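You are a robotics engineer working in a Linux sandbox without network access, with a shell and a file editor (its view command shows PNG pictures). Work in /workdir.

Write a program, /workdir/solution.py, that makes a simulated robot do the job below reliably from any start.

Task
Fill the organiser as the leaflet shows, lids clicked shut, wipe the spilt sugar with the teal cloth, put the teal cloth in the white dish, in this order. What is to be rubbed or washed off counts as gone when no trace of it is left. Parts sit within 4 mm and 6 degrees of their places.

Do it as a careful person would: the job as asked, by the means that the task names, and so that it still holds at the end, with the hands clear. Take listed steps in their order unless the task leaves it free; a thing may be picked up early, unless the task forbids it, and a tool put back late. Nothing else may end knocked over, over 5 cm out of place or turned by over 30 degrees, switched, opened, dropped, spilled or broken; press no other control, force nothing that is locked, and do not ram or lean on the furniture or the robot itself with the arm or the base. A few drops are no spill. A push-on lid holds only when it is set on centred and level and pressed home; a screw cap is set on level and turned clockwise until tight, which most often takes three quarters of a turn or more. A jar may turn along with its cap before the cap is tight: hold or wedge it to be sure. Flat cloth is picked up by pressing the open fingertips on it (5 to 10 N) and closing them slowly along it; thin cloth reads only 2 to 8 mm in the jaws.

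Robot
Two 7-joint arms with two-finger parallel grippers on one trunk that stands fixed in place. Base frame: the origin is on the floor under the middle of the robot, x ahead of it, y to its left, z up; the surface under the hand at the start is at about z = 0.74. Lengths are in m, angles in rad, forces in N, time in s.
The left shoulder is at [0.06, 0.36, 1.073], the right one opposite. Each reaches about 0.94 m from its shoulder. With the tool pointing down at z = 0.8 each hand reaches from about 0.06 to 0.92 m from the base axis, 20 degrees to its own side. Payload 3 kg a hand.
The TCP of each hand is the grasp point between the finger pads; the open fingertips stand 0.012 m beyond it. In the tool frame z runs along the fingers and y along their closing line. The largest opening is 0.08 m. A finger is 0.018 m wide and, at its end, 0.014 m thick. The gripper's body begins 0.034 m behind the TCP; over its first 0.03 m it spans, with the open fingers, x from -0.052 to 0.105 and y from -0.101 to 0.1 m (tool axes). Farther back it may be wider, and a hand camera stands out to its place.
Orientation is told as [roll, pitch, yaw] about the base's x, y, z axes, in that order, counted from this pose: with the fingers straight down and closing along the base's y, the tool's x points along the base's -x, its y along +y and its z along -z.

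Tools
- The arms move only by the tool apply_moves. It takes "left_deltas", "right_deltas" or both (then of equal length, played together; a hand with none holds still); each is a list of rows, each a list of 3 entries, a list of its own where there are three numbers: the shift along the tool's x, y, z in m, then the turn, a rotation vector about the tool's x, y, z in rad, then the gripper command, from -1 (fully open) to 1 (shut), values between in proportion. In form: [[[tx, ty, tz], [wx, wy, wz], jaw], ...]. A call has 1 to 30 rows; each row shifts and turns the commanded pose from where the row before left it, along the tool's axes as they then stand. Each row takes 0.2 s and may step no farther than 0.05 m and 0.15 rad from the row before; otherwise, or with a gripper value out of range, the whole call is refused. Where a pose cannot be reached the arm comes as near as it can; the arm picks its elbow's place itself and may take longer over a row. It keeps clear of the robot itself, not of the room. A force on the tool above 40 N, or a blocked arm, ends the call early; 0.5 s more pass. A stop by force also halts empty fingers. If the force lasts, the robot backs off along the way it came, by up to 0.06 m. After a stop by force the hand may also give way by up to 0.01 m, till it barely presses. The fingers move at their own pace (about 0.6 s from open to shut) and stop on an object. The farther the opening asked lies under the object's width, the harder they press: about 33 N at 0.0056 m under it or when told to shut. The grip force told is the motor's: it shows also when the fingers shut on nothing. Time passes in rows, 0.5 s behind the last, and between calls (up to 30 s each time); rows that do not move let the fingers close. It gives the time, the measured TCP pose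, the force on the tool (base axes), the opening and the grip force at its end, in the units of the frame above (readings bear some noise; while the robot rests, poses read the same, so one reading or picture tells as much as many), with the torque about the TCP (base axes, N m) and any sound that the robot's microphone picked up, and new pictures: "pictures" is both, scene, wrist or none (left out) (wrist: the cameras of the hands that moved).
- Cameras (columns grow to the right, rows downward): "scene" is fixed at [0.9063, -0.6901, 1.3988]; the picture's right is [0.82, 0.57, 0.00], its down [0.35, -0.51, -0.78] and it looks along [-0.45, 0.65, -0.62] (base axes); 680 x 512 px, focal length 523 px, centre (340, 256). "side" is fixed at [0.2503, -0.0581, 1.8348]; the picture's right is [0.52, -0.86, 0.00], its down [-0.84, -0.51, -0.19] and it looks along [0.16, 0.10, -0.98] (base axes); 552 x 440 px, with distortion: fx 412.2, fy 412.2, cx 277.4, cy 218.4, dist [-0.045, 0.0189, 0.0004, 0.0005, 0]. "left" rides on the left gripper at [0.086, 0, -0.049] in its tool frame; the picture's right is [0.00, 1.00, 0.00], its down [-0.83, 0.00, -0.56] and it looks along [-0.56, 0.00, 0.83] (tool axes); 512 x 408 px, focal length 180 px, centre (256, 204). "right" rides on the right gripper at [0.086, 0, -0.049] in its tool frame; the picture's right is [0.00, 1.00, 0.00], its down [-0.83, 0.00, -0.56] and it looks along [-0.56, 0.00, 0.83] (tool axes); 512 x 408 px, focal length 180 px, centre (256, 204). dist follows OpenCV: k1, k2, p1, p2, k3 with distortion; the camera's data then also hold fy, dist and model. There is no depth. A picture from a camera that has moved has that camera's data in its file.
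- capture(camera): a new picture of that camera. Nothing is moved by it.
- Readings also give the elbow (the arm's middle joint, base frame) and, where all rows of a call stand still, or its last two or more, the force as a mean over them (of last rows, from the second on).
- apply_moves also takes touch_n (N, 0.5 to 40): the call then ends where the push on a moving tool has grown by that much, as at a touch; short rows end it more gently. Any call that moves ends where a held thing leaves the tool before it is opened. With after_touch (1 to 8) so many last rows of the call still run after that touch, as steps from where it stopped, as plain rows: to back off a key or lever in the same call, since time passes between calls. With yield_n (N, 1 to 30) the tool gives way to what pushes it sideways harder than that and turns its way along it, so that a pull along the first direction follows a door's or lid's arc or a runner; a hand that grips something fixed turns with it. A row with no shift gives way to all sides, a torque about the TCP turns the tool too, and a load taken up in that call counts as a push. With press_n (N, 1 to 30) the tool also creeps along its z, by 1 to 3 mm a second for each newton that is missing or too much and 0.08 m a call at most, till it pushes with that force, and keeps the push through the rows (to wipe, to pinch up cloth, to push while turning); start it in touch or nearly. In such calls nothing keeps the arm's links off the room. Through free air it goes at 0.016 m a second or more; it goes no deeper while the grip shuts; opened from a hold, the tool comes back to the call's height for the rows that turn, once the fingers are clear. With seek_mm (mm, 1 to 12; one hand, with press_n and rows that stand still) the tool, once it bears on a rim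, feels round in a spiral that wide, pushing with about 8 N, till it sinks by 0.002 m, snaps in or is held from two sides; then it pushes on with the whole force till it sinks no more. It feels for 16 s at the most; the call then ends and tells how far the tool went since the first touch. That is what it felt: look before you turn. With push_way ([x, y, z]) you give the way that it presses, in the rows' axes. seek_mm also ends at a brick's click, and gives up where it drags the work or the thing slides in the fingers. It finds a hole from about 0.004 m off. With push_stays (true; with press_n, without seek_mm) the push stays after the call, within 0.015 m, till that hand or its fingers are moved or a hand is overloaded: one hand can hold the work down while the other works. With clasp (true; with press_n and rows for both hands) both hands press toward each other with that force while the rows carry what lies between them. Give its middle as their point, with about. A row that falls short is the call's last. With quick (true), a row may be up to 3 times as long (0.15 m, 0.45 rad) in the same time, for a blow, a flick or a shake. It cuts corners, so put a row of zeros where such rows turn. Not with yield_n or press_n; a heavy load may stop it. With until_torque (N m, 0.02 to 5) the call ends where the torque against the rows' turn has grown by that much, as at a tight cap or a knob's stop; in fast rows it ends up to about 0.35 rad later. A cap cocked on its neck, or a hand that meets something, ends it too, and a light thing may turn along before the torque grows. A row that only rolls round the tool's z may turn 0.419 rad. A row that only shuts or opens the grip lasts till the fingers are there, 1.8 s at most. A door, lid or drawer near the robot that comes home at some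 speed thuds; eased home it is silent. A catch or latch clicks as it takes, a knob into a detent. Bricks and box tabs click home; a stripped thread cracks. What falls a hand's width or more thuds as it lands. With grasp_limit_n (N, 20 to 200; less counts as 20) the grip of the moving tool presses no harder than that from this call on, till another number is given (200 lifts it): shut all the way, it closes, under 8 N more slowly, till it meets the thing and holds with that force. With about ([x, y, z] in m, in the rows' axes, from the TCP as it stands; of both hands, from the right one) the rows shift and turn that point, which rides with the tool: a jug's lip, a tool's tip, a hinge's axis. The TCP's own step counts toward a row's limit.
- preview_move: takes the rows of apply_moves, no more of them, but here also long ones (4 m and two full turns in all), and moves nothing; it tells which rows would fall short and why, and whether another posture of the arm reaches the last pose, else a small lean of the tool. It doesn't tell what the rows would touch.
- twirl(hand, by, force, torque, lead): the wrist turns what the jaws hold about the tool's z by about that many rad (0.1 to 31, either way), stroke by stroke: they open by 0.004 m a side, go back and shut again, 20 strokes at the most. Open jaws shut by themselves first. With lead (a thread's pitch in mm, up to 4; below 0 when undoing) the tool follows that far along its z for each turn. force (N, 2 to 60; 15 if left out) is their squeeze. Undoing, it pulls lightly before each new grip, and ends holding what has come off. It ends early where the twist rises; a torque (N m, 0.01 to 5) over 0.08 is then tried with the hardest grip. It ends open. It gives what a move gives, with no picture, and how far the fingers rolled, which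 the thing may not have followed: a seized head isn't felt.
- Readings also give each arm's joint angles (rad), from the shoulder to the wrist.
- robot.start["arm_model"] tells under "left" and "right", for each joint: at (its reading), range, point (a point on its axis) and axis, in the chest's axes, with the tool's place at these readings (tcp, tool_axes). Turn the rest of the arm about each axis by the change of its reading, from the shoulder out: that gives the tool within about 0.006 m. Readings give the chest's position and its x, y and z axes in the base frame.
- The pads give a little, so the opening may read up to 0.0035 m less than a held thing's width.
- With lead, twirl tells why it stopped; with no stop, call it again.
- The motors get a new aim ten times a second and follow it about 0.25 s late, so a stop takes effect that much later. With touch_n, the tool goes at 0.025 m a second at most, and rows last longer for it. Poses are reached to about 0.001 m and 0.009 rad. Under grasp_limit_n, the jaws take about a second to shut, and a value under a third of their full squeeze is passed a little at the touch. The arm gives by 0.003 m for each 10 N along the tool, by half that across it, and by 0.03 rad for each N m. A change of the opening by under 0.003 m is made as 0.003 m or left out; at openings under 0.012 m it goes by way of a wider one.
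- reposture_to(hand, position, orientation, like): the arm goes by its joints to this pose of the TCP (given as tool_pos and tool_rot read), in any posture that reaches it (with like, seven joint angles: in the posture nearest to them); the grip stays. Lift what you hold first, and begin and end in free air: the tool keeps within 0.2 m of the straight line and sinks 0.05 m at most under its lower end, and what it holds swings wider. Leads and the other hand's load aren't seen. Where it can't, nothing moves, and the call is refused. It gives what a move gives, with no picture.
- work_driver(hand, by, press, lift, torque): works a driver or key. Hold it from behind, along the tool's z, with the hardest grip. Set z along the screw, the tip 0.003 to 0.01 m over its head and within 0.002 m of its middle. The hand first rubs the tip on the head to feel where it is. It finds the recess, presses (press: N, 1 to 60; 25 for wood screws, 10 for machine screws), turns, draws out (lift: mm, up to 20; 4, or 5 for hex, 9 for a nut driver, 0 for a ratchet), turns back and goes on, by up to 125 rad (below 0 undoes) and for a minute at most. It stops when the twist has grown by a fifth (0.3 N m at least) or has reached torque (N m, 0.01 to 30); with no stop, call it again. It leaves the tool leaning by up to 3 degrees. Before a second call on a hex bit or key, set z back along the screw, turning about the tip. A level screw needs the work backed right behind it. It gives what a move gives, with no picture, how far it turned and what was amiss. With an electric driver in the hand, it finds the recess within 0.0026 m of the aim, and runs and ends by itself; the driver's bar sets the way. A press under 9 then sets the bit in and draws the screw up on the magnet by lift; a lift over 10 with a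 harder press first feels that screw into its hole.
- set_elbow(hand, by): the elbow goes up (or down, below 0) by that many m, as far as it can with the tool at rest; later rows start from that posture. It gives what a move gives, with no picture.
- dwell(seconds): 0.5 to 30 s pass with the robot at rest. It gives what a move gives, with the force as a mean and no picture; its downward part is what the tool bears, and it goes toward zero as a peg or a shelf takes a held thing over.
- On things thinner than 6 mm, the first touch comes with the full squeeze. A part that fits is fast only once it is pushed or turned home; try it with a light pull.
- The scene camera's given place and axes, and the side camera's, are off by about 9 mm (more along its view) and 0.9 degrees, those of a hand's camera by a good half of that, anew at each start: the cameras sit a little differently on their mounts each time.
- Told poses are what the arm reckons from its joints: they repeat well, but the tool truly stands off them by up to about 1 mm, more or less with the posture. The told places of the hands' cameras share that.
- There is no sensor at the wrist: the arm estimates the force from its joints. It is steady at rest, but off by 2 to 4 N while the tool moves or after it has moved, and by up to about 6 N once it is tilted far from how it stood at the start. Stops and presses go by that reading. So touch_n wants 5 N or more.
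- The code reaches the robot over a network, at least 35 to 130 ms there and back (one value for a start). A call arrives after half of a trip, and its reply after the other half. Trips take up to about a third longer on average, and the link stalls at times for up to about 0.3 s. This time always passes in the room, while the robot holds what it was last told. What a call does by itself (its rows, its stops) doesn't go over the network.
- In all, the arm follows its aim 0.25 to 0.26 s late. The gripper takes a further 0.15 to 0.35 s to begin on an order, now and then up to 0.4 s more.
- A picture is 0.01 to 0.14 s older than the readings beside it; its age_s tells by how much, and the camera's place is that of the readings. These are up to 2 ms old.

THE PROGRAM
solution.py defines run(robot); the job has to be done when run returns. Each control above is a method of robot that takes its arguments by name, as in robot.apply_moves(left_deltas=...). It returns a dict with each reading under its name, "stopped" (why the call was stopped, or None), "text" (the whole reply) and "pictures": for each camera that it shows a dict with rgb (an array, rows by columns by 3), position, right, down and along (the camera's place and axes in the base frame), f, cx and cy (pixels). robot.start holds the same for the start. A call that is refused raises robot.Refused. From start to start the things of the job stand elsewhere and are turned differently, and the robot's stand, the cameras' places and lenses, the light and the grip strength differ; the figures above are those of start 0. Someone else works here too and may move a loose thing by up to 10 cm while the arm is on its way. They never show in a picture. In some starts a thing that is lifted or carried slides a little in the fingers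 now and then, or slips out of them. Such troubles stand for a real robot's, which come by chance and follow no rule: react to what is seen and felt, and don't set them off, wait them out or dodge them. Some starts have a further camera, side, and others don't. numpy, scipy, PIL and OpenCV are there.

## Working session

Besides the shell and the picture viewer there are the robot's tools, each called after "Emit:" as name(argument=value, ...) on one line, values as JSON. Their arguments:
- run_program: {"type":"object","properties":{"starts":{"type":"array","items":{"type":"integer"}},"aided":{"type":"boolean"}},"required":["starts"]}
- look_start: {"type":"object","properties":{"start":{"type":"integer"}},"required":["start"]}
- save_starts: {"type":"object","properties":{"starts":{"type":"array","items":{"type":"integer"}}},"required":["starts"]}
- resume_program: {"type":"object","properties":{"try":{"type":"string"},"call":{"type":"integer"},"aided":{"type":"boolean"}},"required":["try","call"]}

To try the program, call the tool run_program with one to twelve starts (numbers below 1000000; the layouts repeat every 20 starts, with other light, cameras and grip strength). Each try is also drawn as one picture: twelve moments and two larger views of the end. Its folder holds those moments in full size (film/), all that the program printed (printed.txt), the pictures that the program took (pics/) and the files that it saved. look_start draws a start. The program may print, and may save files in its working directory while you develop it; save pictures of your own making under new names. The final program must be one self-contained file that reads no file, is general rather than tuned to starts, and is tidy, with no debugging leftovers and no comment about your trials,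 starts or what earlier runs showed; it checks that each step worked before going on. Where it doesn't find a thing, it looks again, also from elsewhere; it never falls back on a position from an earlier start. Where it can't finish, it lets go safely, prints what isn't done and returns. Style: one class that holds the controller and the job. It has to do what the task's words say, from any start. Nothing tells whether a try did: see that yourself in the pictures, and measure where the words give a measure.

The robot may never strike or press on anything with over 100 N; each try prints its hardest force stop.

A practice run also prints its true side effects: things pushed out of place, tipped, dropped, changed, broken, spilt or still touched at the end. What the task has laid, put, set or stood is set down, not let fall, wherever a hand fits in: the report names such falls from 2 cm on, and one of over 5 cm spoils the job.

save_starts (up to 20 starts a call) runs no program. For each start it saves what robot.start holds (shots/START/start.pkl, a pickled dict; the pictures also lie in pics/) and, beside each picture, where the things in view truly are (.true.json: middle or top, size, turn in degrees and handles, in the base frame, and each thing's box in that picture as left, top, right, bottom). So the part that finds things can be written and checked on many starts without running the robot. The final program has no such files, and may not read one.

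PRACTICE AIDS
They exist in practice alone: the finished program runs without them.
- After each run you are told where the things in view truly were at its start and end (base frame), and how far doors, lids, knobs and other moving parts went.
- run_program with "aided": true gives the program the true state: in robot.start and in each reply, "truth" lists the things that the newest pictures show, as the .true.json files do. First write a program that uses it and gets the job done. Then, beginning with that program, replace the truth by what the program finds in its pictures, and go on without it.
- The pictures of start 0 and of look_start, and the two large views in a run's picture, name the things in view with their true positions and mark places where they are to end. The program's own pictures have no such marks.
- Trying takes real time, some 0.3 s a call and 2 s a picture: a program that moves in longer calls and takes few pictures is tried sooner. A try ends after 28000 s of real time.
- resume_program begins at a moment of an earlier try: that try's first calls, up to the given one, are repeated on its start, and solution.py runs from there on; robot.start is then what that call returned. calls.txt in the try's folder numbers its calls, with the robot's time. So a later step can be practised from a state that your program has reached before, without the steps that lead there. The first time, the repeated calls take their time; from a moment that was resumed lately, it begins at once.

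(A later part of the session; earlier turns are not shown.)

```bash
cd /workdir && cat src/c_planning.py
```

```text
# ------------------------------------------------------------------------- planning

CELL = 0.002
GAP_COSTS = {0.004: 4.0, 0.006: 2.0, 0.010: 0.8, 0.016: 0.25, 0.024: 0.0}
ABOVE_PARTS = TABLE + 0.125
BETWEEN_HANDS = np.array([0.48, 0, TABLE])
REGRASP_COST = 6.0


def cells_of(points):
    """Row and column of the terrain's cells under some points."""
    cells = ((points[..., :2] + (0, 1)) / CELL).astype(int)
    return np.clip(cells[..., 0], 0, 699), np.clip(cells[..., 1], 0, 999)


def heights_of(scene, *without):
    """A map of the heights of the scene's things."""
    heights = np.full((700, 1000), TABLE, np.float32)
    for name in scene.keys() - without:
        points = transform(scene[name], SHAPES[name].points)
        np.maximum.at(heights, cells_of(points), points[:, 2])
    return cv2.morphologyEx(heights, cv2.MORPH_CLOSE, np.ones((5, 5)))


def terrain_of(scene, *without):
    """Maps of the scene's heights, with the things widened by each of the gaps in turn."""
    heights = heights_of(scene, *without)
    discs = [cv2.getStructuringElement(cv2.MORPH_ELLIPSE, (2 * round(gap / CELL) + 1,) * 2)
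             for gap in GAP_COSTS]
    return np.dstack([cv2.dilate(heights, disc) for disc in discs])


def headroom(terrain, hand, pose, body):
    """How far a body that rides on the tool stays over the terrain, for each of the gaps."""
    points = np.vstack([transform(pose, body), forearm_points(hand, pose)])
    return (points[:, 2:] - terrain[cells_of(points)]).min(axis=0)


def pose_cost(terrain, hand, pose, body):
    """Cost of coming straight down to a pose: infinite if it is out of reach or blocked."""
    cost = max(strain(hand, raised(pose, height)) for height in (0, 0.1))
    if cost == np.inf:
        return cost
    clear = headroom(terrain, hand, pose, body) > 0.0025
    lean = np.arccos(np.clip(-pose[2, 2], -1, 1))
    return cost + 0.75 * lean + min(itertools.compress(GAP_COSTS.values(), clear), default=np.inf)


def route(terrain, table, hand, start, end, body, floor):
    """The poses of a low way from start to end that clears the terrain and a floor."""
    line = [start, *waypoints(hand, start, end, 0.025)]
    sideways = unit(np.cross((0, 0, 1), end[:3, 3] - start[:3, 3]))
    terrain, ways = np.maximum(terrain[..., -1:], floor), []
    for bend in (0, -0.06, 0.06, -0.12, 0.12):
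        way = [shifted(pose, sideways * bend * np.sin(angle))
               for pose, angle in zip(line, np.linspace(0, np.pi, len(line)))]
        heights = maximum_filter1d([
            pose[2, 3] + max(0, 0.018 - headroom(terrain, hand, pose, body)[0]) for pose in way], 3)
        heights = np.minimum(np.maximum.accumulate(heights),
                             np.maximum.accumulate(heights[::-1])[::-1])
        way = [raised(pose, height - pose[2, 3]) for pose, height in zip(way, heights)]
        overhang = 0 if table is None else max(0, *(0.06 - inset(table, pose[:3, 3]) for pose in way))
        ways.append((heights.mean() + 0.15 * abs(bend) + 2 * overhang
                     + 0.03 * max(min(10, strain(hand, pose)) for pose in way), way))
    way = min(ways, key=lambda entry: entry[0])[1]
    return [way[0], *way, way[-1], end]


def viewpoints(terrain, hand, point, angles, aside=0.0):
    """Poses from which the hand's camera looks at a point; angles: turn, lean and distance.

    aside: how far from the fingers' side of the picture's middle the point is to show.
    """
    outward = (point - SHOULDERS[hand]) * (1, 1, 0)
    easiest = unit(outward) * 0.5 - outward
    terrain, poses = np.maximum(terrain, ABOVE_PARTS), []
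    for turn, lean, distance in angles:
        tool = tool_pose((0, 0, 0), np.arctan2(outward[1], outward[0]) + turn, lean)
        camera = tool @ CAMERA_MOUNT @ pose_of(roll=aside)
        tool = shifted(tool, point - distance * camera[:3, 2] - camera[:3, 3])
        choices = (shifted(tool, share * easiest + (0, 0, rise))
                   for share in (0, 0.25, 0.5, 0.75, 1) for rise in (0, 0.04, 0.08))
        poses += itertools.islice((
            pose for pose in choices if strain(hand, pose) < 1
            and headroom(terrain, hand, pose, hand_points(FULL_OPENING))[-1] > 0.02), 1)
    return poses


def spins(name, step=np.pi / 18):
    """The turns about its upright axis that leave a thing looking the same."""
    return [pose_of(yaw=yaw) for yaw in np.arange(0, 2 * np.pi - 0.01, SHAPES[name].turn or step)]


@functools.cache
def holds(name):
    """The tool's poses in a part's frame at which the hand can hold it."""
    surface, found = cKDTree(SHAPES[name].points), []
    for way in PARTS[name].grips if name in PARTS else CLOTH_GRIPS:
        for lean in way.leans:
            pose = tool_pose((way.x, way.y, way.depth + tip_depth(lean)), way.yaw, lean)
            pose = pose_of(roll=-way.roll) @ shifted(pose, -PAD_MIDDLE * pose[:3, 2] * (1, 1, 0))
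            if surface.query(transform(pose, HAND_POINTS))[0].min() > 0.004:
                margin = 0.024 if way.width > 0.01 else 0.016
                found.append(SimpleNamespace(
                    pose=pose, width=way.width, cost=way.cost,
                    wide=min(FULL_OPENING, way.width + margin), narrow=way.width + 0.012))
    return found


def grasps(terrain, name, pose, wide):
    """For each hand and hold, the best few tool poses on a part at this pose, with their costs."""
    found = {}
    for index, hold in enumerate(holds(name)):
        body = hand_points(hold.wide if wide else hold.narrow)
        for spin in spins(name):
            tool = pose @ spin @ hold.pose
            if abs(tool[2, 1]) > (0.5 if SHAPES[name].turn else 0.12) or tool[2, 2] > -0.57:
                continue
            for hand in HANDS:
                if (cost := pose_cost(terrain, hand, tool, body)) < np.inf:
                    found.setdefault((hand, index), []).append((cost, tool))
    return {key: sorted(tools, key=lambda entry: entry[0])[:5] for key, tools in found.items()}


def transfers(name, picks, places, extra_cost=0.0, seat=False):
    """Plans that take a part from one of the picks to one of the places in the same hold."""
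    plans = []
    for hand, index in sorted(picks.keys() & places.keys()):
        hold = holds(name)[index]
        for (pick_cost, pick), (place_cost, place) in itertools.product(picks[hand, index],
                                                                        places[hand, index]):
            turn = abs(wrist_turn(hand, pick)[0] - wrist_turn(hand, place)[0])
            plans.append(SimpleNamespace(
                name=name, hand=hand, hold=hold, pick=pick, place=place, seat=seat,
                key=(name, hand, index),
                cost=pick_cost + place_cost + hold.cost + 0.1 * turn + extra_cost))
    return plans


def free_spots(terrain, table, start, end, radius, count):
    """Some bare places on the table, as near as may be to the way from start to end."""
    grid = np.mgrid[0.2:1:0.02, -0.7:0.7:0.02, TABLE:1].reshape(3, -1).T
    disc = np.vstack([circle(radius * share, 0, count=16) for share in (0, 0.33, 0.67, 1)])
    bare = terrain[cells_of(grid[:, None] + disc)][..., -1].max(axis=1) < TABLE + 0.001
    grid, spots = grid[bare & (inset(table, grid) > radius + 0.04)], []
    detours = 1.2 * np.linalg.norm(grid - start, axis=1) + np.linalg.norm(grid - end, axis=1)
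    for spot in grid[detours.argsort()]:
        if len(spots) < count and all(np.linalg.norm(spot - other) > 0.07 for other in spots):
            spots.append(spot)
    return spots


def seat_of(scene, name):
    return scene["tray"] @ PARTS[name].seat


def seat_terrain(scene, name):
    """The terrain round a part's seat, without the parts that are stacked there."""
    seat = PARTS[name].seat[:2, 3]
    stack = itertools.takewhile(name.__ne__, PARTS)
    return terrain_of(scene, name, *(other for other in stack if (PARTS[other].seat[:2, 3] == seat).all()))


def seat_plans(scene, name):
    """Plans that take a part straight to its seat."""
    picks = grasps(terrain_of(scene, name), name, scene[name], wide=True)
    places = grasps(seat_terrain(scene, name), name, seat_of(scene, name), wide=False)
    return transfers(name, picks, places, seat=True)


def relay_plans(scene, table, name):
    """Plans that set a part down where it can be taken anew, on its cheapest way to its seat."""
    terrain, seat = terrain_of(scene, name), seat_of(scene, name)
    picks = grasps(terrain, name, scene[name], wide=True)
    if not picks:
        return []
    middle = transform(scene[name], SHAPES[name].centre)
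    turns = UPRIGHT if scene[name][2, 2] > 0.9 else (*UPRIGHT, (0, np.pi / 2))
    spots = free_spots(terrain, table, middle, seat[:3, 3], SHAPES[name].radius, 5)
    spots += free_spots(terrain, table, BETWEEN_HANDS, BETWEEN_HANDS, SHAPES[name].radius + 0.02, 4)
    stops = [(grasps(terrain, name, shifted(rest, spot), wide=True), np.linalg.norm(spot - middle))
             for spot in spots for rest in rests(name, np.pi / 6, turns)]

    seats = grasps(seat_terrain(scene, name), name, seat, wide=False)
    remaining = defaultdict(lambda: np.inf, {key: tools[0][0] for key, tools in seats.items()})
    for _ in range(3):
        onward = [REGRASP_COST + min((tools[0][0] + holds(name)[key[1]].cost + remaining[key]
                                      for key, tools in places.items()), default=np.inf)
                  for places, _ in stops]
        for (places, _), cost in zip(stops, onward):
            for key, tools in places.items():
                remaining[key] = min(remaining[key], tools[0][0] + cost)
    return [plan for (places, distance), cost in zip(stops, onward) if cost < np.inf
            for plan in transfers(name, picks, places, cost + 3 * distance)]


def drag_plans(scene, table, name):
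    """Plans that draw a part into the open with the shut fingertips on its top."""
    terrain, heights, body = terrain_of(scene, name), heights_of(scene, name), hand_points(0)
    points = transform(scene[name], SHAPES[name].points)
    middle = transform(scene[name], SHAPES[name].centre)
    top = points[np.linalg.norm((points - middle)[:, :2], axis=1) < 0.01, 2].max()
    picks = [tool_pose((*middle[:2], top + tip_depth(lean)), yaw, lean)
             for yaw in np.arange(12) * np.pi / 6 for lean in FROM_ABOVE[3:-3:3]]
    picks = [(cost, hand, pick) for hand in HANDS for pick in picks
             if (cost := pose_cost(terrain, hand, pick, body)) < np.inf]
    plans = []
    for way, shift in enumerate(circle(0.06, 0, count=16)):
        swept = points + np.linspace(0, 1, 8)[:, None, None] * shift
        blocked = (heights[cells_of(swept)] > swept[..., 2] + 0.003).mean(axis=1)
        crowding = (terrain[cells_of(swept[-1])][:, -1] > TABLE + 0.001).mean()
        if blocked.max() <= blocked[0] and inset(table, middle + shift) > 0.1:
            for cost, hand, pick in picks:
                place = shifted(pick, shift)
                cost += (pose_cost(terrain, hand, place, body) + 10 * crowding
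                         + 10 * np.linalg.norm(middle + shift - BETWEEN_HANDS))
                if cost < np.inf:
                    plans.append(SimpleNamespace(name=name, hand=hand, pick=pick, place=place,
                                                 cost=cost, key=(name, "drag", way)))
    return plans


def press_plans(scene, name):
    """Plans that set the fingertips on the middle of a seated lid."""
    terrain, body, plans = seat_terrain(scene, name), hand_points(PARTS[name].press), []
    for hand, lean, spin in itertools.product(HANDS, FROM_ABOVE[2:-2], spins(name)):
        pose = tool_pose((0, 0, 0), 0, lean)
        tip = transform(pose, np.array([-0.009 * np.sign(lean.round(3)), 0, FINGERTIP]))
        pose = scene[name] @ spin @ shifted(pose, (0, 0, SHAPES[name].height) - tip)
        if (cost := pose_cost(terrain, hand, raised(pose, -0.002), body)) < np.inf:
            plans.append(SimpleNamespace(hand=hand, pick=pose, place=pose, cost=cost + abs(lean),
                                         key=(name, hand, "press")))
    return plans


def cloth_plans(scene, goals, held=False):
    """Plans that take the cloth to one of the goals, from where it lies or from the hand."""
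    terrain, plans = terrain_of(scene, "cloth", "dish"), []
    picks = None if held else grasps(terrain, "cloth", scene["cloth"], wide=True)
    for goal in goals:
        places = grasps(terrain, "cloth", goal, wide=False)
        plans += transfers("cloth", places if held else picks, places)
    return plans


def lanes(terrain, sugar, frame):
    """The turning points of a zigzag of the cloth over some points, across a frame's x axis.

    A lane ends early where the cloth would run into something.
    """
    def free(x, y):
        outline = transform(frame, along_loop(rectangle(0.11, 0.06, 0, (x, y)), 0.005)[0])
        return terrain[cells_of(outline)][:, 0].max() < TABLE + 0.001

    local = transform(inverse(frame), sugar)
    (near, right, _), (far, left, _) = local.min(axis=0), local.max(axis=0)
    half = max(0.005, (far - near) / 2 - 0.025)
    ends = [left + 0.035, right - 0.035]
    corners = []
    for across in (near + far) / 2 + np.linspace(-half, half, 2 * int(np.ceil(half / 0.02))):
        for end in ends:
            stops = np.linspace(end, np.clip(end, right + 0.015, left - 0.015), 8)
            corners.append((across, next((y for y in stops if free(across, y)), stops[-1]), 0))
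        ends.reverse()
    return transform(frame, np.array(corners))
```

```bash
cd /workdir && sed -n 1,330p src/d_job.py
```

```text
# -------------------------------------------------------------------------- the job

OVERVIEW = (((0.42, 0.30, 1.15), 0.55), ((0.60, 0.28, 1.15), 0.45), ((0.50, 0.18, 1.17), 0.0),
            ((0.47, 0.0, 1.15), 0.45))
OVERVIEW_TURNS = (0, 0.5, -0.5)
FIVE_SIDES = ((-1.5, 0.1, 0.30), (-0.7, 0.5, 0.26), (0, 0, 0.26), (0.7, 0.5, 0.30), (1.5, 0.1, 0.28))
THREE_SIDES = ((-0.9, 0.3, 0.28), (0, 0.3, 0.28), (0.9, 0.3, 0.28))
FROM_HIGH = ((-1.4, 0.05, 0.34), (-0.5, 0.55, 0.31), (0.3, 0.05, 0.34), (1.4, 0.05, 0.34))
SEARCH_ORDER = ("leaflet", "dish", "cloth", "cover", "holder", "pack", "flask", "soy", "vinegar",
                "pot", "cap")
PRESSES = ((12, 0.001), (22, 0.001), (32, 0.001), (40, 0.001), (40, 0.003))
IN_HAND = (0.002, 0.0005, 0.003, 0.003, 0.03, 0.003)
ON_MOUNT = (0.001, 0.001, 0.001, 0.002, 0.002, 0.002)
PARKED_JOINTS = [-0.67, -0.6, 0, 2.6, 0, 1.2, -0.67]
ATTEMPTS = 12
STEPS = {**{name: f"fit the {name}" for name in PARTS}, "sugar": "wipe up the sugar",
         "cloth": "put the cloth in the dish"}


class Job:
    """Drives the robot through the job. One hand works at a time; the other is parked."""

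    def __init__(self, robot):
        self.robot = robot
        self.reading = robot.start
        self.hand = "left"
        self.openings = dict.fromkeys(HANDS, FULL_OPENING)
        self.corrections = dict.fromkeys(HANDS)
        self.table_colours = {hand: [] for hand in HANDS}
        self.table = None
        self.scene = {}
        self.held = None
        self.heard_click = False
        self.searches = Counter()
        self.penalties = Counter()
        self.done = set()

    def run(self):
        try:
            self.survey()
            self.fill_organiser()
            self.wipe_up_sugar()
            self.put_cloth_in_dish()
        except (RuntimeError, self.robot.Refused) as problem:
            print(f"Stopped: {problem}.")
        try:
            self.let_go()
            self.park()
        except self.robot.Refused as problem:
            print(f"The hand could not be moved clear: {problem}")
        for name, step in STEPS.items():
            if name not in self.done:
                print(f"Not done: {step}.")

    # ---- moving

    def tool(self):
        roll, tilt, yaw = self.reading[f"{self.hand}_tool_rot"]
        return tool_pose(self.reading[f"{self.hand}_tool_pos"], yaw, tilt, roll)

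    def width(self):
        return self.reading[f"{self.hand}_grip_width"]

    def jaw(self):
        return 1 - 2 * self.openings[self.hand] / FULL_OPENING

    def note(self, reading):
        self.reading = reading
        self.heard_click |= "snap" in reading["text"]

    def play(self, rows, **options):
        """Play rows with the working hand; False if they were stopped."""
        for first in range(0, len(rows), 30):
            options[f"{self.hand}_deltas"] = rows[first:first + 30]
            self.note(self.robot.apply_moves(**options))
            if self.reading["stopped"]:
                return False
        return True

    def path(self, start, poses, pace, turn_pace=0.14):
        path = [start]
        for pose in poses:
            path += waypoints(self.hand, path[-1], pose, pace, turn_pace)
        return path

    def move(self, *poses, pace=0.04, **options):
        """Go through poses on straight lines; False if stopped."""
        path = self.path(self.tool(), poses, pace)
        return self.play(deltas(path + path[-1:], self.jaw()), **options)

    def lift(self, height):
        return self.move(raised(self.tool(), height), pace=0.02)

    def lower(self, start, pose, slow, pace=0.002):
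        """Come straight down on a pose, slowly over the last part; True if something was met."""
        over = raised(pose, start[2, 3] - pose[2, 3])
        path = self.path(start, [over, over, raised(pose, min(slow, over[2, 3] - pose[2, 3]))], 0.008)
        return not self.play(deltas(path + self.path(path[-1], [pose], pace), self.jaw()), touch_n=7)

    def set_opening(self, opening, **options):
        self.openings[self.hand] = opening
        self.play(deltas([np.eye(4)] * 2, self.jaw()), **options)

    def travel(self, end):
        """Go to a pose over the things on the table, low when loaded; False if it isn't reached."""
        if self.held:
            load = transform(self.held.pose, SHAPES[self.held.shape].points[::3])
            way = route(terrain_of(self.scene, self.held.name), self.table, self.hand, self.tool(),
                        end, np.vstack([hand_points(self.width()), load]), TABLE)
        else:
            way = route(terrain_of(self.scene), None, self.hand, self.tool(), end,
                        hand_points(FULL_OPENING), ABOVE_PARTS)
        return self.move(*way) and np.linalg.norm((self.tool() - end)[:3, 3]) < 0.015

    def park(self):
        """Move the working hand aside and, if its arm has wound up, unwind it."""
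        side = HANDS[self.hand]
        place = (0.34, 0.58 * side, 1.10)
        if not self.travel(tool_pose(place)):
            self.lift(max(0, place[2] - self.tool()[2, 3]))
        if self.wound_up():
            self.note(self.robot.reposture_to(
                hand=self.hand, position=list(place), orientation=[0, 0, 0],
                like=PARKED_JOINTS))

    def wound_up(self):
        angles = self.reading[f"{self.hand}_joint angles"]
        return abs(angles[2]) > 0.7 or abs(angles[4]) > 1.2 or angles[5] < 0

    def free_hands(self):
        """The hands that may move, the working one first."""
        return [self.hand] + [hand for hand in HANDS if hand != self.hand and not self.held]

    def use(self, hand):
        if not self.held and (hand != self.hand or self.wound_up()):
            self.park()
            self.hand = hand

    def reaches(self, *poses):
        """Whether the arm can come down on each of the poses in turn."""
        way = [step for pose in poses for step in (raised(pose, 0.12), pose, raised(pose, 0.12))]
        rows = deltas(self.path(self.tool(), way[:-1], 0.25, 0.9), self.jaw())
        return "fall short" not in self.robot.preview_move(**{f"{self.hand}_deltas": rows})["text"]

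    def choose(self, plans):
        """The cheapest plan that the arm can follow, with its hand made ready; or else None."""
        for _ in range(20):
            if not plans:
                break
            best = min(plans, key=lambda plan: plan.cost + self.penalties[plan.key]
                       + 0.3 * (plan.hand != self.hand))
            self.use(best.hand)
            if not self.reaches(best.pick):
                plans = [plan for plan in plans if plan.pick is not best.pick]
            elif not self.reaches(best.pick, best.place):
                plans = [plan for plan in plans if plan.place is not best.place]
            else:
                return best
            self.penalties[best.key] += 0.5
        return None

    # ---- looking

    def look(self):
        picture = self.robot.capture(camera=self.hand)["pictures"][self.hand]
        colours = self.table_colours[self.hand]
        if (colour := table_colour(picture["rgb"])) is not None:
            colours.append(colour)
        colours = np.array(colours or [TABLE_COLOUR])
        balance = np.median(colours / colours[:, 1:2], axis=0) * colours[-1, 1]
        view = make_view(self.hand, picture, balance, self.width(), self.corrections[self.hand])
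        if self.held and self.held.name == "cloth":
            cloth = view.odds[..., [CHANNEL["teal"], CHANNEL["black"]]].max(axis=-1) > 150
            view.clear[cv2.dilate(np.uint8(cloth), None, iterations=4) > 0] = 0
        return view

    def look_from(self, poses):
        views = []
        for pose in poses:
            self.travel(pose)
            views.append(self.look())
        return views

    def look_round(self, point, angles=THREE_SIDES):
        aside = 0.55 if self.held else 0
        return self.look_from(viewpoints(terrain_of(self.scene), self.hand, point, angles, aside))

    def overview(self, turn):
        """Pictures of the whole table from high up, with both cameras."""
        views = []
        for hand in self.free_hands():
            self.use(hand)
            for camera, tilt in OVERVIEW:
                pose = tool_pose((0, 0, 0), turn * HANDS[hand], tilt)
                camera = np.multiply(camera, (1, HANDS[hand], 1))
                views += self.look_from([shifted(pose, camera - (pose @ CAMERA_MOUNT)[:3, 3])])
        return views

    def survey(self):
        """Calibrate both cameras and find the table and everything on it."""
        for self.hand in HANDS:
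            self.park()
        views = []
        for turn in OVERVIEW_TURNS:
            views += self.overview(turn)
            self.table = table_outline(views)
            if (all(self.recognise(name, views, self.table, 0) for name in ("leaflet", "tray"))
                    and all(self.calibrate(hand, views) for hand in self.free_hands())):
                break
        else:
            raise RuntimeError("the organiser's tray was not found")
        self.table = table_outline(views)
        for name in [name for name in SEARCH_ORDER if not self.recognise(name, views, self.table)]:
            self.locate(name)

    def calibrate(self, hand, overview):
        """Find how a camera sits on its mount from the tray's edges; False if they don't fit."""
        self.use(hand)
        views = self.look_round(self.scene["tray"][:3, 3], FIVE_SIDES)
        views += [view for view in overview if view.hand == hand]
        scene, correction = self.scene, np.eye(4)
        for view in views:
            correct_view(view, None)
        for reaches in ((10, 8, 6, 4, 3), (4, 3, 2, 2)):
            scene, step = fit_scene(views, scene, {"tray": (0.02, 0.02, 0, 0, 0, 0.1)}, reaches,
                                    camera_slack=(0.01,) * 6)
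            correction = correction @ step
            for view in views:
                correct_view(view, correction)
        if agreement(views, "tray", scene) < 0.3:
            return False
        self.scene, self.corrections[hand] = scene, correction
        return True

    def recognise(self, name, views, area, least=CONVINCING):
        """Put a thing into the scene where the views show it best; False if they don't."""
        others = {other: pose for other, pose in self.scene.items() if other != name}
        if name == "cloth":
            found = [(1, find_cloth(views, area.mean(axis=0), np.ptp(area, axis=0).max()))]
        else:
            views = [unexplained(view, others) for view in views]
            finder = find_fallen if name in PARTS and self.searches[name] else find_standing
            found = finder(views, name, others, self.table, area)
        score, pose = max(found, key=lambda entry: entry[0], default=(0, None))
        if score <= least or pose is None:
            return False
        self.scene[name] = pose
        if self.searches[name]:
            self.scene[name] = right_way_up(views, name, self.scene)
        return True

    def locate(self, name):
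        """Look for a thing round its last place and, failing that, all over the table."""
        self.searches[name] += 1
        if name in self.scene and self.searches[name] % 4 and self.look_closely(name, SURE):
            return
        for turn in OVERVIEW_TURNS:
            self.recognise(name, self.overview(turn), self.table, FAINT)
            if name in self.scene and self.look_closely(name, CONVINCING):
                return
        raise RuntimeError(f"the {name} was not found")

    def look_closely(self, name, least):
        """Look for a thing, and at its neighbours, from high round its last place."""
        views, model = [], SHAPES[name]
        for _ in range(2):
            point = np.append(transform(self.scene[name], model.centre)[:2], TABLE + 0.03)
            self.use(min(HANDS, key=lambda hand: np.linalg.norm(point - SHOULDERS[hand])
                         + 0.2 * (hand != self.hand)))
            views += self.look_round(point, FROM_HIGH)
            area = point[:2] + np.array([[-1], [1]]) * (model.radius + 0.16)
            if not views or not self.recognise(name, views, area, least):
                return False
            if np.linalg.norm((transform(self.scene[name], model.centre) - point)[:2]) < 0.07:
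                break
        self.find_missing(views, name)
        return True

    def find_missing(self, views, found):
        """Look for the parts that should show plainly in the views and don't; True if any."""
        missing = []
        for name in self.scene.keys() & PARTS.keys() - {found}:
            pose = self.scene[name]
            points = transform(pose, SHAPES[name].points[::20])
            others = {other: place for other, place in self.scene.items() if other != name}
            plain = [view for view in views if in_sight(view, points, others).mean() > 0.7
                     and np.linalg.norm(pose[:3, 3] - view.pose[:3, 3]) < 0.45]
            if (plain and self.searches[name] < 2
                    and refit(plain, name, self.scene, resting_slack(name, pose, 0.002))[0] < FAINT):
                missing.append(name)
        for name in sorted(missing):
            self.locate(name)
        return bool(missing)

    def look_at_tray(self):
        """A picture whose camera and tool are placed by the tray's edges in it."""
        view = self.look()
        step = fit_scene([view], self.scene, {"tray": FIXED}, (4, 3, 2, 2), ON_MOUNT)[1]
        view.tool = view.pose @ step @ inverse(view.pose) @ view.tool
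        view.pose = view.pose @ step
        return view

    # ---- the organiser

    def seated(self, name):
        error = inverse(seat_of(self.scene, name)) @ self.scene[name]
        turn = SHAPES[name].turn and wrapped(heading(error), SHAPES[name].turn)
        return (np.linalg.norm(transform(error, SHAPES[name].centre) - SHAPES[name].centre) < 0.004
                and error[2, 2] > 0.996 and abs(turn) < 0.08)

    def next_part(self):
        """The first part in the leaflet's order that is still to be fitted, or else None."""
        self.done = {name for name in self.done if self.seated(name)}
        return next((name for name in PARTS if name not in self.done), None)

    def fill_organiser(self):
        attempts = Counter()
        while name := self.next_part() or self.inspect_organiser():
            attempts[name] += 1
            if attempts[name] > ATTEMPTS:
                raise RuntimeError(f"the {name} would not go into its place")
            if not self.seated(name):
                self.bring_on(name)
            if self.seated(name) and (PARTS[name].press is None or self.press_home(name)):
                self.done.add(name)

    def bring_on(self, name):
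        """Take a part to its seat or, if that can't be done, to where it lies better."""
```

```bash
cd /workdir && sed -n 331,640p src/d_job.py
```

```text
        plan = (self.choose(seat_plans(self.scene, name))
                or self.choose(relay_plans(self.scene, self.table, name)))
        if plan is None:
            self.drag(name)
            self.locate(name)
        elif not self.transfer(plan):
            self.penalties[plan.key] += 1
            self.let_go()
            self.locate(name)

    def drag(self, name):
        """Draw a part that can't be taken where it lies a little way into the open."""
        if plan := self.choose(drag_plans(self.scene, self.table, name)):
            self.penalties[plan.key] += 3
            self.openings[self.hand] = 0
            if self.travel(raised(plan.pick, 0.04)):
                if self.lower(self.tool(), raised(plan.pick, -0.012), 0.024):
                    self.move(shifted(self.tool(), (plan.place - plan.pick)[:3, 3]), pace=0.005,
                              press_n=5)
                self.lift(0.1)

    def transfer(self, plan):
        """Take a part and set it down as planned; False if a step of that failed."""
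        name = plan.name
        goal = plan.place @ inverse(plan.pick) @ self.scene[name]
        if not (self.approach(plan) and self.grasp(plan)):
            return False
        self.heard_click = False
        if plan.seat and (base := PARTS[name].base) != "tray":
            goal = shifted(goal, (self.scene[base] - seat_of(self.scene, base))[:3, 3] * (1, 1, 0))
        return self.set_down(goal, PARTS[name].sink * plan.seat) and self.release(goal)

    def approach(self, plan):
        """Bring the open fingers round a part by sight; False if it isn't where it was."""
        name, views = plan.name, []
        in_part = inverse(self.scene[name]) @ plan.pick
        top = transform(self.scene[name], SHAPES[name].points)[:, 2].max()
        low = top + 0.026 - plan.pick[2, 3]
        self.openings[self.hand] = plan.hold.wide
        for go, height in ((self.travel, low + 0.08), (self.move, low)):
            if not go(raised(self.scene[name] @ in_part, height)):
                return False
            views.append(self.look())
            slack = resting_slack(name, self.scene[name], 0.003)
            score = refit(views[-1:], name, self.scene, slack, (7, 4, 3, 2))[0]
            if score < (CONVINCING if self.searches[name] else SURE):
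                return False
            self.scene[name] = refit(views, name, self.scene, slack, (7, 4, 3, 2, 2))[1]
            if self.find_missing(views[-1:], name):
                return False
        return (self.reaches(plan.pick, plan.place)
                and not self.lower(views[-1].tool, self.scene[name] @ in_part, 0))

    def grasp(self, plan):
        """Shut the fingers on a part and measure how it lies in them; False if it doesn't."""
        name = plan.name
        self.set_opening(0, grasp_limit_n=PARTS[name].squeeze)
        if abs(self.width() - plan.hold.width + 0.001) > min(0.005, 0.7 * plan.hold.width):
            self.set_opening(plan.hold.wide)
            return False
        view, look = self.look(), "squeezed pack" if name == "pack" else name
        scene = {look if other == name else other: pose for other, pose in self.scene.items()}
        scene[look] = refit([view], look, scene, resting_slack(name, scene[look], 0.002),
                            (7, 4, 3, 2, 2))[1]
        seen = refit([view], look, scene, IN_HAND, (3, 2, 2), view.tool)[1]
        self.held = SimpleNamespace(name=name, shape=look, pose=inverse(view.tool) @ scene[look],
                                    seen=inverse(view.tool) @ seen, width=self.width(), hold=plan.hold)
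        return True

    def still_holding(self):
        """Whether the load is still in the hand; if not, the hand rises clear of it."""
        if "left the tool" in self.reading["text"]:
            self.note(self.robot.dwell(seconds=1.5))
        if self.held and self.width() < 0.4 * self.held.width:
            name, self.held = self.held.name, None
            self.scene[name] = pose_of((*self.tool()[:2, 3], TABLE))
            self.lift(max(0, TABLE + 0.24 - self.tool()[2, 3]))
        return self.held is not None

    def measure_hold(self, view, gain):
        """Follow a part that has slid in the fingers, or swung, if that fits better by the gain."""
        held = self.held
        scene = {name: pose for name, pose in self.scene.items() if name != held.name}

        def best(swings, slack, axes):
            trials = [raised(view.tool @ pose_of(pitch=swing) @ held.seen, -slide)
                      for slide in (0, 0.005, 0.011) for swing in swings]
            return max((refit([view], held.shape, {**scene, held.shape: pose}, slack,
                              (8, 5, 3, 2, 2), axes) for pose in trials), key=lambda entry: entry[0])

        kept = view.tool @ held.seen
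        fits = [(evidence([view], held.shape, {**scene, held.shape: kept}), kept),
                best([0], (0, 0, 0.003, 0, 0, 0), np.eye(4)), best([0, -0.1, 0.1], IN_HAND, view.tool)]
        (_, pose), _ = max(zip(fits, (1, 1.1, gain)), key=lambda entry: entry[0][0] / entry[1])
        held.pose = inverse(view.tool) @ pose @ inverse(held.seen) @ held.pose
        held.seen = inverse(view.tool) @ pose

    def set_down(self, goal, sink):
        """Lower the held part till it stands at a goal, sunk that deep; False if it doesn't."""
        held = self.held
        for gain in (1.35, 1.1, 1.1):
            there = self.travel(raised(goal @ inverse(held.pose), sink + 0.02))
            if not self.still_holding() or not there:
                return False
            view = self.look_at_tray() if sink else self.look()
            self.measure_hold(view, gain)
            place = goal @ inverse(held.pose)
            if np.linalg.norm((view.tool - place)[:2, 3]) > 0.006:
                continue
            self.lower(view.tool, raised(place, -0.005), sink + 0.009)
            if self.still_holding() and sink and self.tool()[2, 3] - place[2, 3] > 0.004:
                self.play(deltas([np.eye(4)] * 4, 1), press_n=10, seek_mm=4,
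                          push_way=(-self.tool()[2, :3]).tolist())
            if not self.still_holding():
                return False
            if not sink or self.tool()[2, 3] - place[2, 3] < 0.004:
                return True
            self.lift(sink + 0.02)
        return False

    def release(self, goal):
        """Open, make sure that the part has stayed behind, and rise; False if it isn't there."""
        held, start = self.held, self.tool()
        name, self.held = held.name, None
        self.set_opening(held.hold.narrow)
        for twist in (0.12, -0.12, 0.2, None):
            self.move(raised(start, 0.008), pace=0.004)
            view = self.look_at_tray()
            slack = resting_slack(name, goal, 0.001)
            score, self.scene[name] = refit([view], name, {**self.scene, name: goal}, slack)
            higher = max(refit([view], name, {**self.scene, name: raised(goal, height)}, slack)[0]
                         for height in (0.008, 0.012, 0.017, 0.025, 0.033))
            if higher < score + 0.1 or twist is None:
                break
            self.move(start, pace=0.004)
            self.move(start @ pose_of(yaw=twist), start)
        self.lift(0.05)
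        return higher < score + 0.1 and score > CONVINCING

    def let_go(self):
        """Stand whatever is held on a bare part of the table, and open the hand."""
        if self.still_holding():
            held, tool = self.held, self.tool()
            pose = tool @ held.pose
            pose = raised(pose, TABLE - transform(pose, SHAPES[held.shape].points)[:, 2].min())
            middle = transform(pose, SHAPES[held.shape].centre) * (1, 1, 0)
            terrain, body = terrain_of(self.scene, held.name), hand_points(FULL_OPENING)
            places = [shifted(pose, spot * (1, 1, 0) - middle) @ inverse(held.pose) for spot in free_spots(
                terrain, self.table, tool[:3, 3], tool[:3, 3], SHAPES[held.shape].radius, 12)]
            place = min(places, key=lambda place: pose_cost(terrain, self.hand, raised(place, 0.004), body),
                        default=pose @ inverse(held.pose))
            self.travel(raised(place, 0.03))
            if self.still_holding():
                self.lower(self.tool(), raised(place, -0.02), 0.04)
                self.scene[held.name], self.held = self.tool() @ held.pose, None
                self.set_opening(held.hold.wide)

    def press_home(self, name):
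        """Press a seated lid with the fingertips, harder each time; False if it doesn't click."""
        if not self.heard_click and (plan := self.choose(press_plans(self.scene, name))):
            self.penalties[plan.key] += 2
            self.openings[self.hand] = PARTS[name].press
            along = plan.pick[:3, 2]
            way = unit(-along[2] * along - (0, 0, 1))
            for force, pace in PRESSES if self.travel(raised(plan.pick, 0.02)) else ():
                self.move(raised(plan.pick, 0.003), pace=0.008)
                self.move(plan.pick, shifted(plan.pick, 0.02 * way), pace=pace, touch_n=force)
                if self.heard_click:
                    break
            self.lift(0.05)
        if not self.heard_click:
            self.locate(name)
        return self.heard_click

    def inspect_organiser(self):
        """Look at the filled organiser from three sides; gives a part that is amiss, or None."""
        views = self.look_round(self.scene["tray"][:3, 3])
        for name in ("cover", "flask", "soy", "vinegar", "cap"):
            slack = resting_slack(name, self.scene[name], 0.001)
            if refit(views, name, self.scene, slack)[0] < CONVINCING:
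                self.locate(name)
        return self.next_part()

    # ---- the cloth

    def take_cloth(self, goals):
        """Pinch up the cloth with a hand that can bring it to a goal; False if that failed."""
        self.locate("cloth")
        plan = (self.choose(cloth_plans(self.scene, goals))
                or self.choose(cloth_plans(self.scene, self.places_for_both_hands())))
        if plan is None:
            raise RuntimeError("the cloth can't be taken where it lies")
        self.penalties[plan.key] += 0.5
        self.openings[self.hand] = FULL_OPENING
        for height in (0.14, 0.07):
            if not (self.travel if height > 0.1 else self.move)(raised(plan.pick, height)):
                return False
            pose = find_cloth([self.look()], plan.pick[:3, 3], 0.3)
            if pose is None or np.linalg.norm((pose - self.scene["cloth"])[:2, 3]) > 0.025:
                return False
        press = {"press_n": 8} if self.lower(self.tool(), plan.pick, 0.016) else {}
        self.openings[self.hand] = 0
        closing = [*np.linspace(-1, 1, 13)[1:].tolist(), 1, 1, 1]
        self.play([[[0, 0, 0], [0, 0, 0], jaw] for jaw in closing], grasp_limit_n=200, **press)
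        self.lift(0.07)
        if self.width() < 0.003:
            return False
        self.held = SimpleNamespace(name="cloth", shape="gathered cloth", hold=plan.hold,
                                    pose=inverse(plan.hold.pose), width=0.005)
        return True

    def cloth_place(self, goals):
        """A tool pose at which the held cloth lies on one of the goals, or else None."""
        plans = [plan for plan in cloth_plans(self.scene, goals, held=True) if plan.hand == self.hand]
        for plan in plans:
            plan.cost += 2 * (plan.hold is not self.held.hold)
        plan = self.choose(plans)
        return plan and plan.place

    def wipe_up_sugar(self):
        middle = np.append(self.table.mean(axis=0), TABLE)
        searches = itertools.chain([self.look_round(middle)], map(self.overview, OVERVIEW_TURNS))
        spills = (largest_cluster(find_sugar(views, self.scene, self.table, middle, 1.0))
                  for views in searches)
        if (sugar := next((spill for spill in spills if len(spill) > 100), None)) is None:
            raise RuntimeError("the sugar was not found")
        frame = pose_of(sugar.mean(axis=0), yaw=heading(self.scene["tray"]))
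        for _ in range(ATTEMPTS):
            if not (self.held or self.take_cloth([frame])):
                continue
            if (place := self.cloth_place([frame])) is None:
                raise RuntimeError("the sugar is out of reach")
            corners = lanes(terrain_of(self.scene, "cloth"), sugar, frame)
            if not self.rub([shifted(place, corner - frame[:3, 3]) for corner in corners]):
                continue
            views = self.look_from([shifted(place @ pose_of((-0.06, side, 0)), (0, 0, 0.17))
                                    for side in (-0.05, 0.05)])
            others = {name: pose for name, pose in self.scene.items() if name != "cloth"}
            traces = find_sugar(views, others, self.table, frame[:3, 3], 0.26)
            self.still_holding()
            if len(traces) == 0:
                self.done.add("sugar")
                return
            sugar = traces
        raise RuntimeError("the sugar would not come off")

    def rub(self, poses):
        """Press the held cloth on the table and lead it through poses; False if cut short."""
        done = self.travel(raised(poses[0], 0.05)) and self.lower(self.tool(), poses[0], 0.016)
        if done and self.still_holding():
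            level = self.tool()[2, 3] - poses[0][2, 3]
            done = self.move(*(raised(pose, level) for pose in poses[1:]), pace=0.015, press_n=6)
        self.lift(0.08)
        return self.still_holding() and done

    def places_for_both_hands(self):
        return [pose_of(spot) for spot in free_spots(terrain_of(self.scene, "cloth"), self.table,
                                                     BETWEEN_HANDS, BETWEEN_HANDS, 0.08, 1)]

    def put_cloth_in_dish(self):
        for _ in range(ATTEMPTS):
            goals = [self.scene["dish"] @ pose_of(yaw=yaw) for yaw in np.arange(4) * np.pi / 4]
            if not (self.held or self.take_cloth(goals)):
                continue
            if (place := self.cloth_place(goals)) is None:
                if (place := self.cloth_place(self.places_for_both_hands())) is None:
                    break
                self.lay_cloth(place)
            elif self.dish_is_under(place) and self.lay_cloth(place):
                self.done.add("cloth")
                return
        raise RuntimeError("the cloth could not be laid in the dish")

    def dish_is_under(self, place):
        """Bring the cloth over a place and look whether the dish still stands there."""
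        if not self.travel(raised(place, 0.12)) or not self.still_holding():
            return False
        before = self.scene["dish"]
        if refit([self.look()], "dish", self.scene, resting_slack("dish", before, 0.002))[0] < CONVINCING:
            self.locate("dish")
        return np.linalg.norm((self.scene["dish"] - before)[:2, 3]) < 0.01

    def lay_cloth(self, place):
        """Lay the held cloth down and let it go; False if it isn't seen there afterwards."""
        if not self.travel(raised(place, 0.05)) or not self.still_holding():
            return False
        self.lower(self.tool(), raised(place, 0.002), 0.02)
        self.set_opening(0.04)
        self.scene["cloth"], self.held = pose_of((*place[:2, 3], TABLE)), None
        self.lift(0.14)
        pose = find_cloth([self.look()], place[:3, 3], 0.3)
        return pose is not None and np.linalg.norm((pose - place)[:2, 3]) < 0.03


def run(robot):
    Job(robot).run()
```

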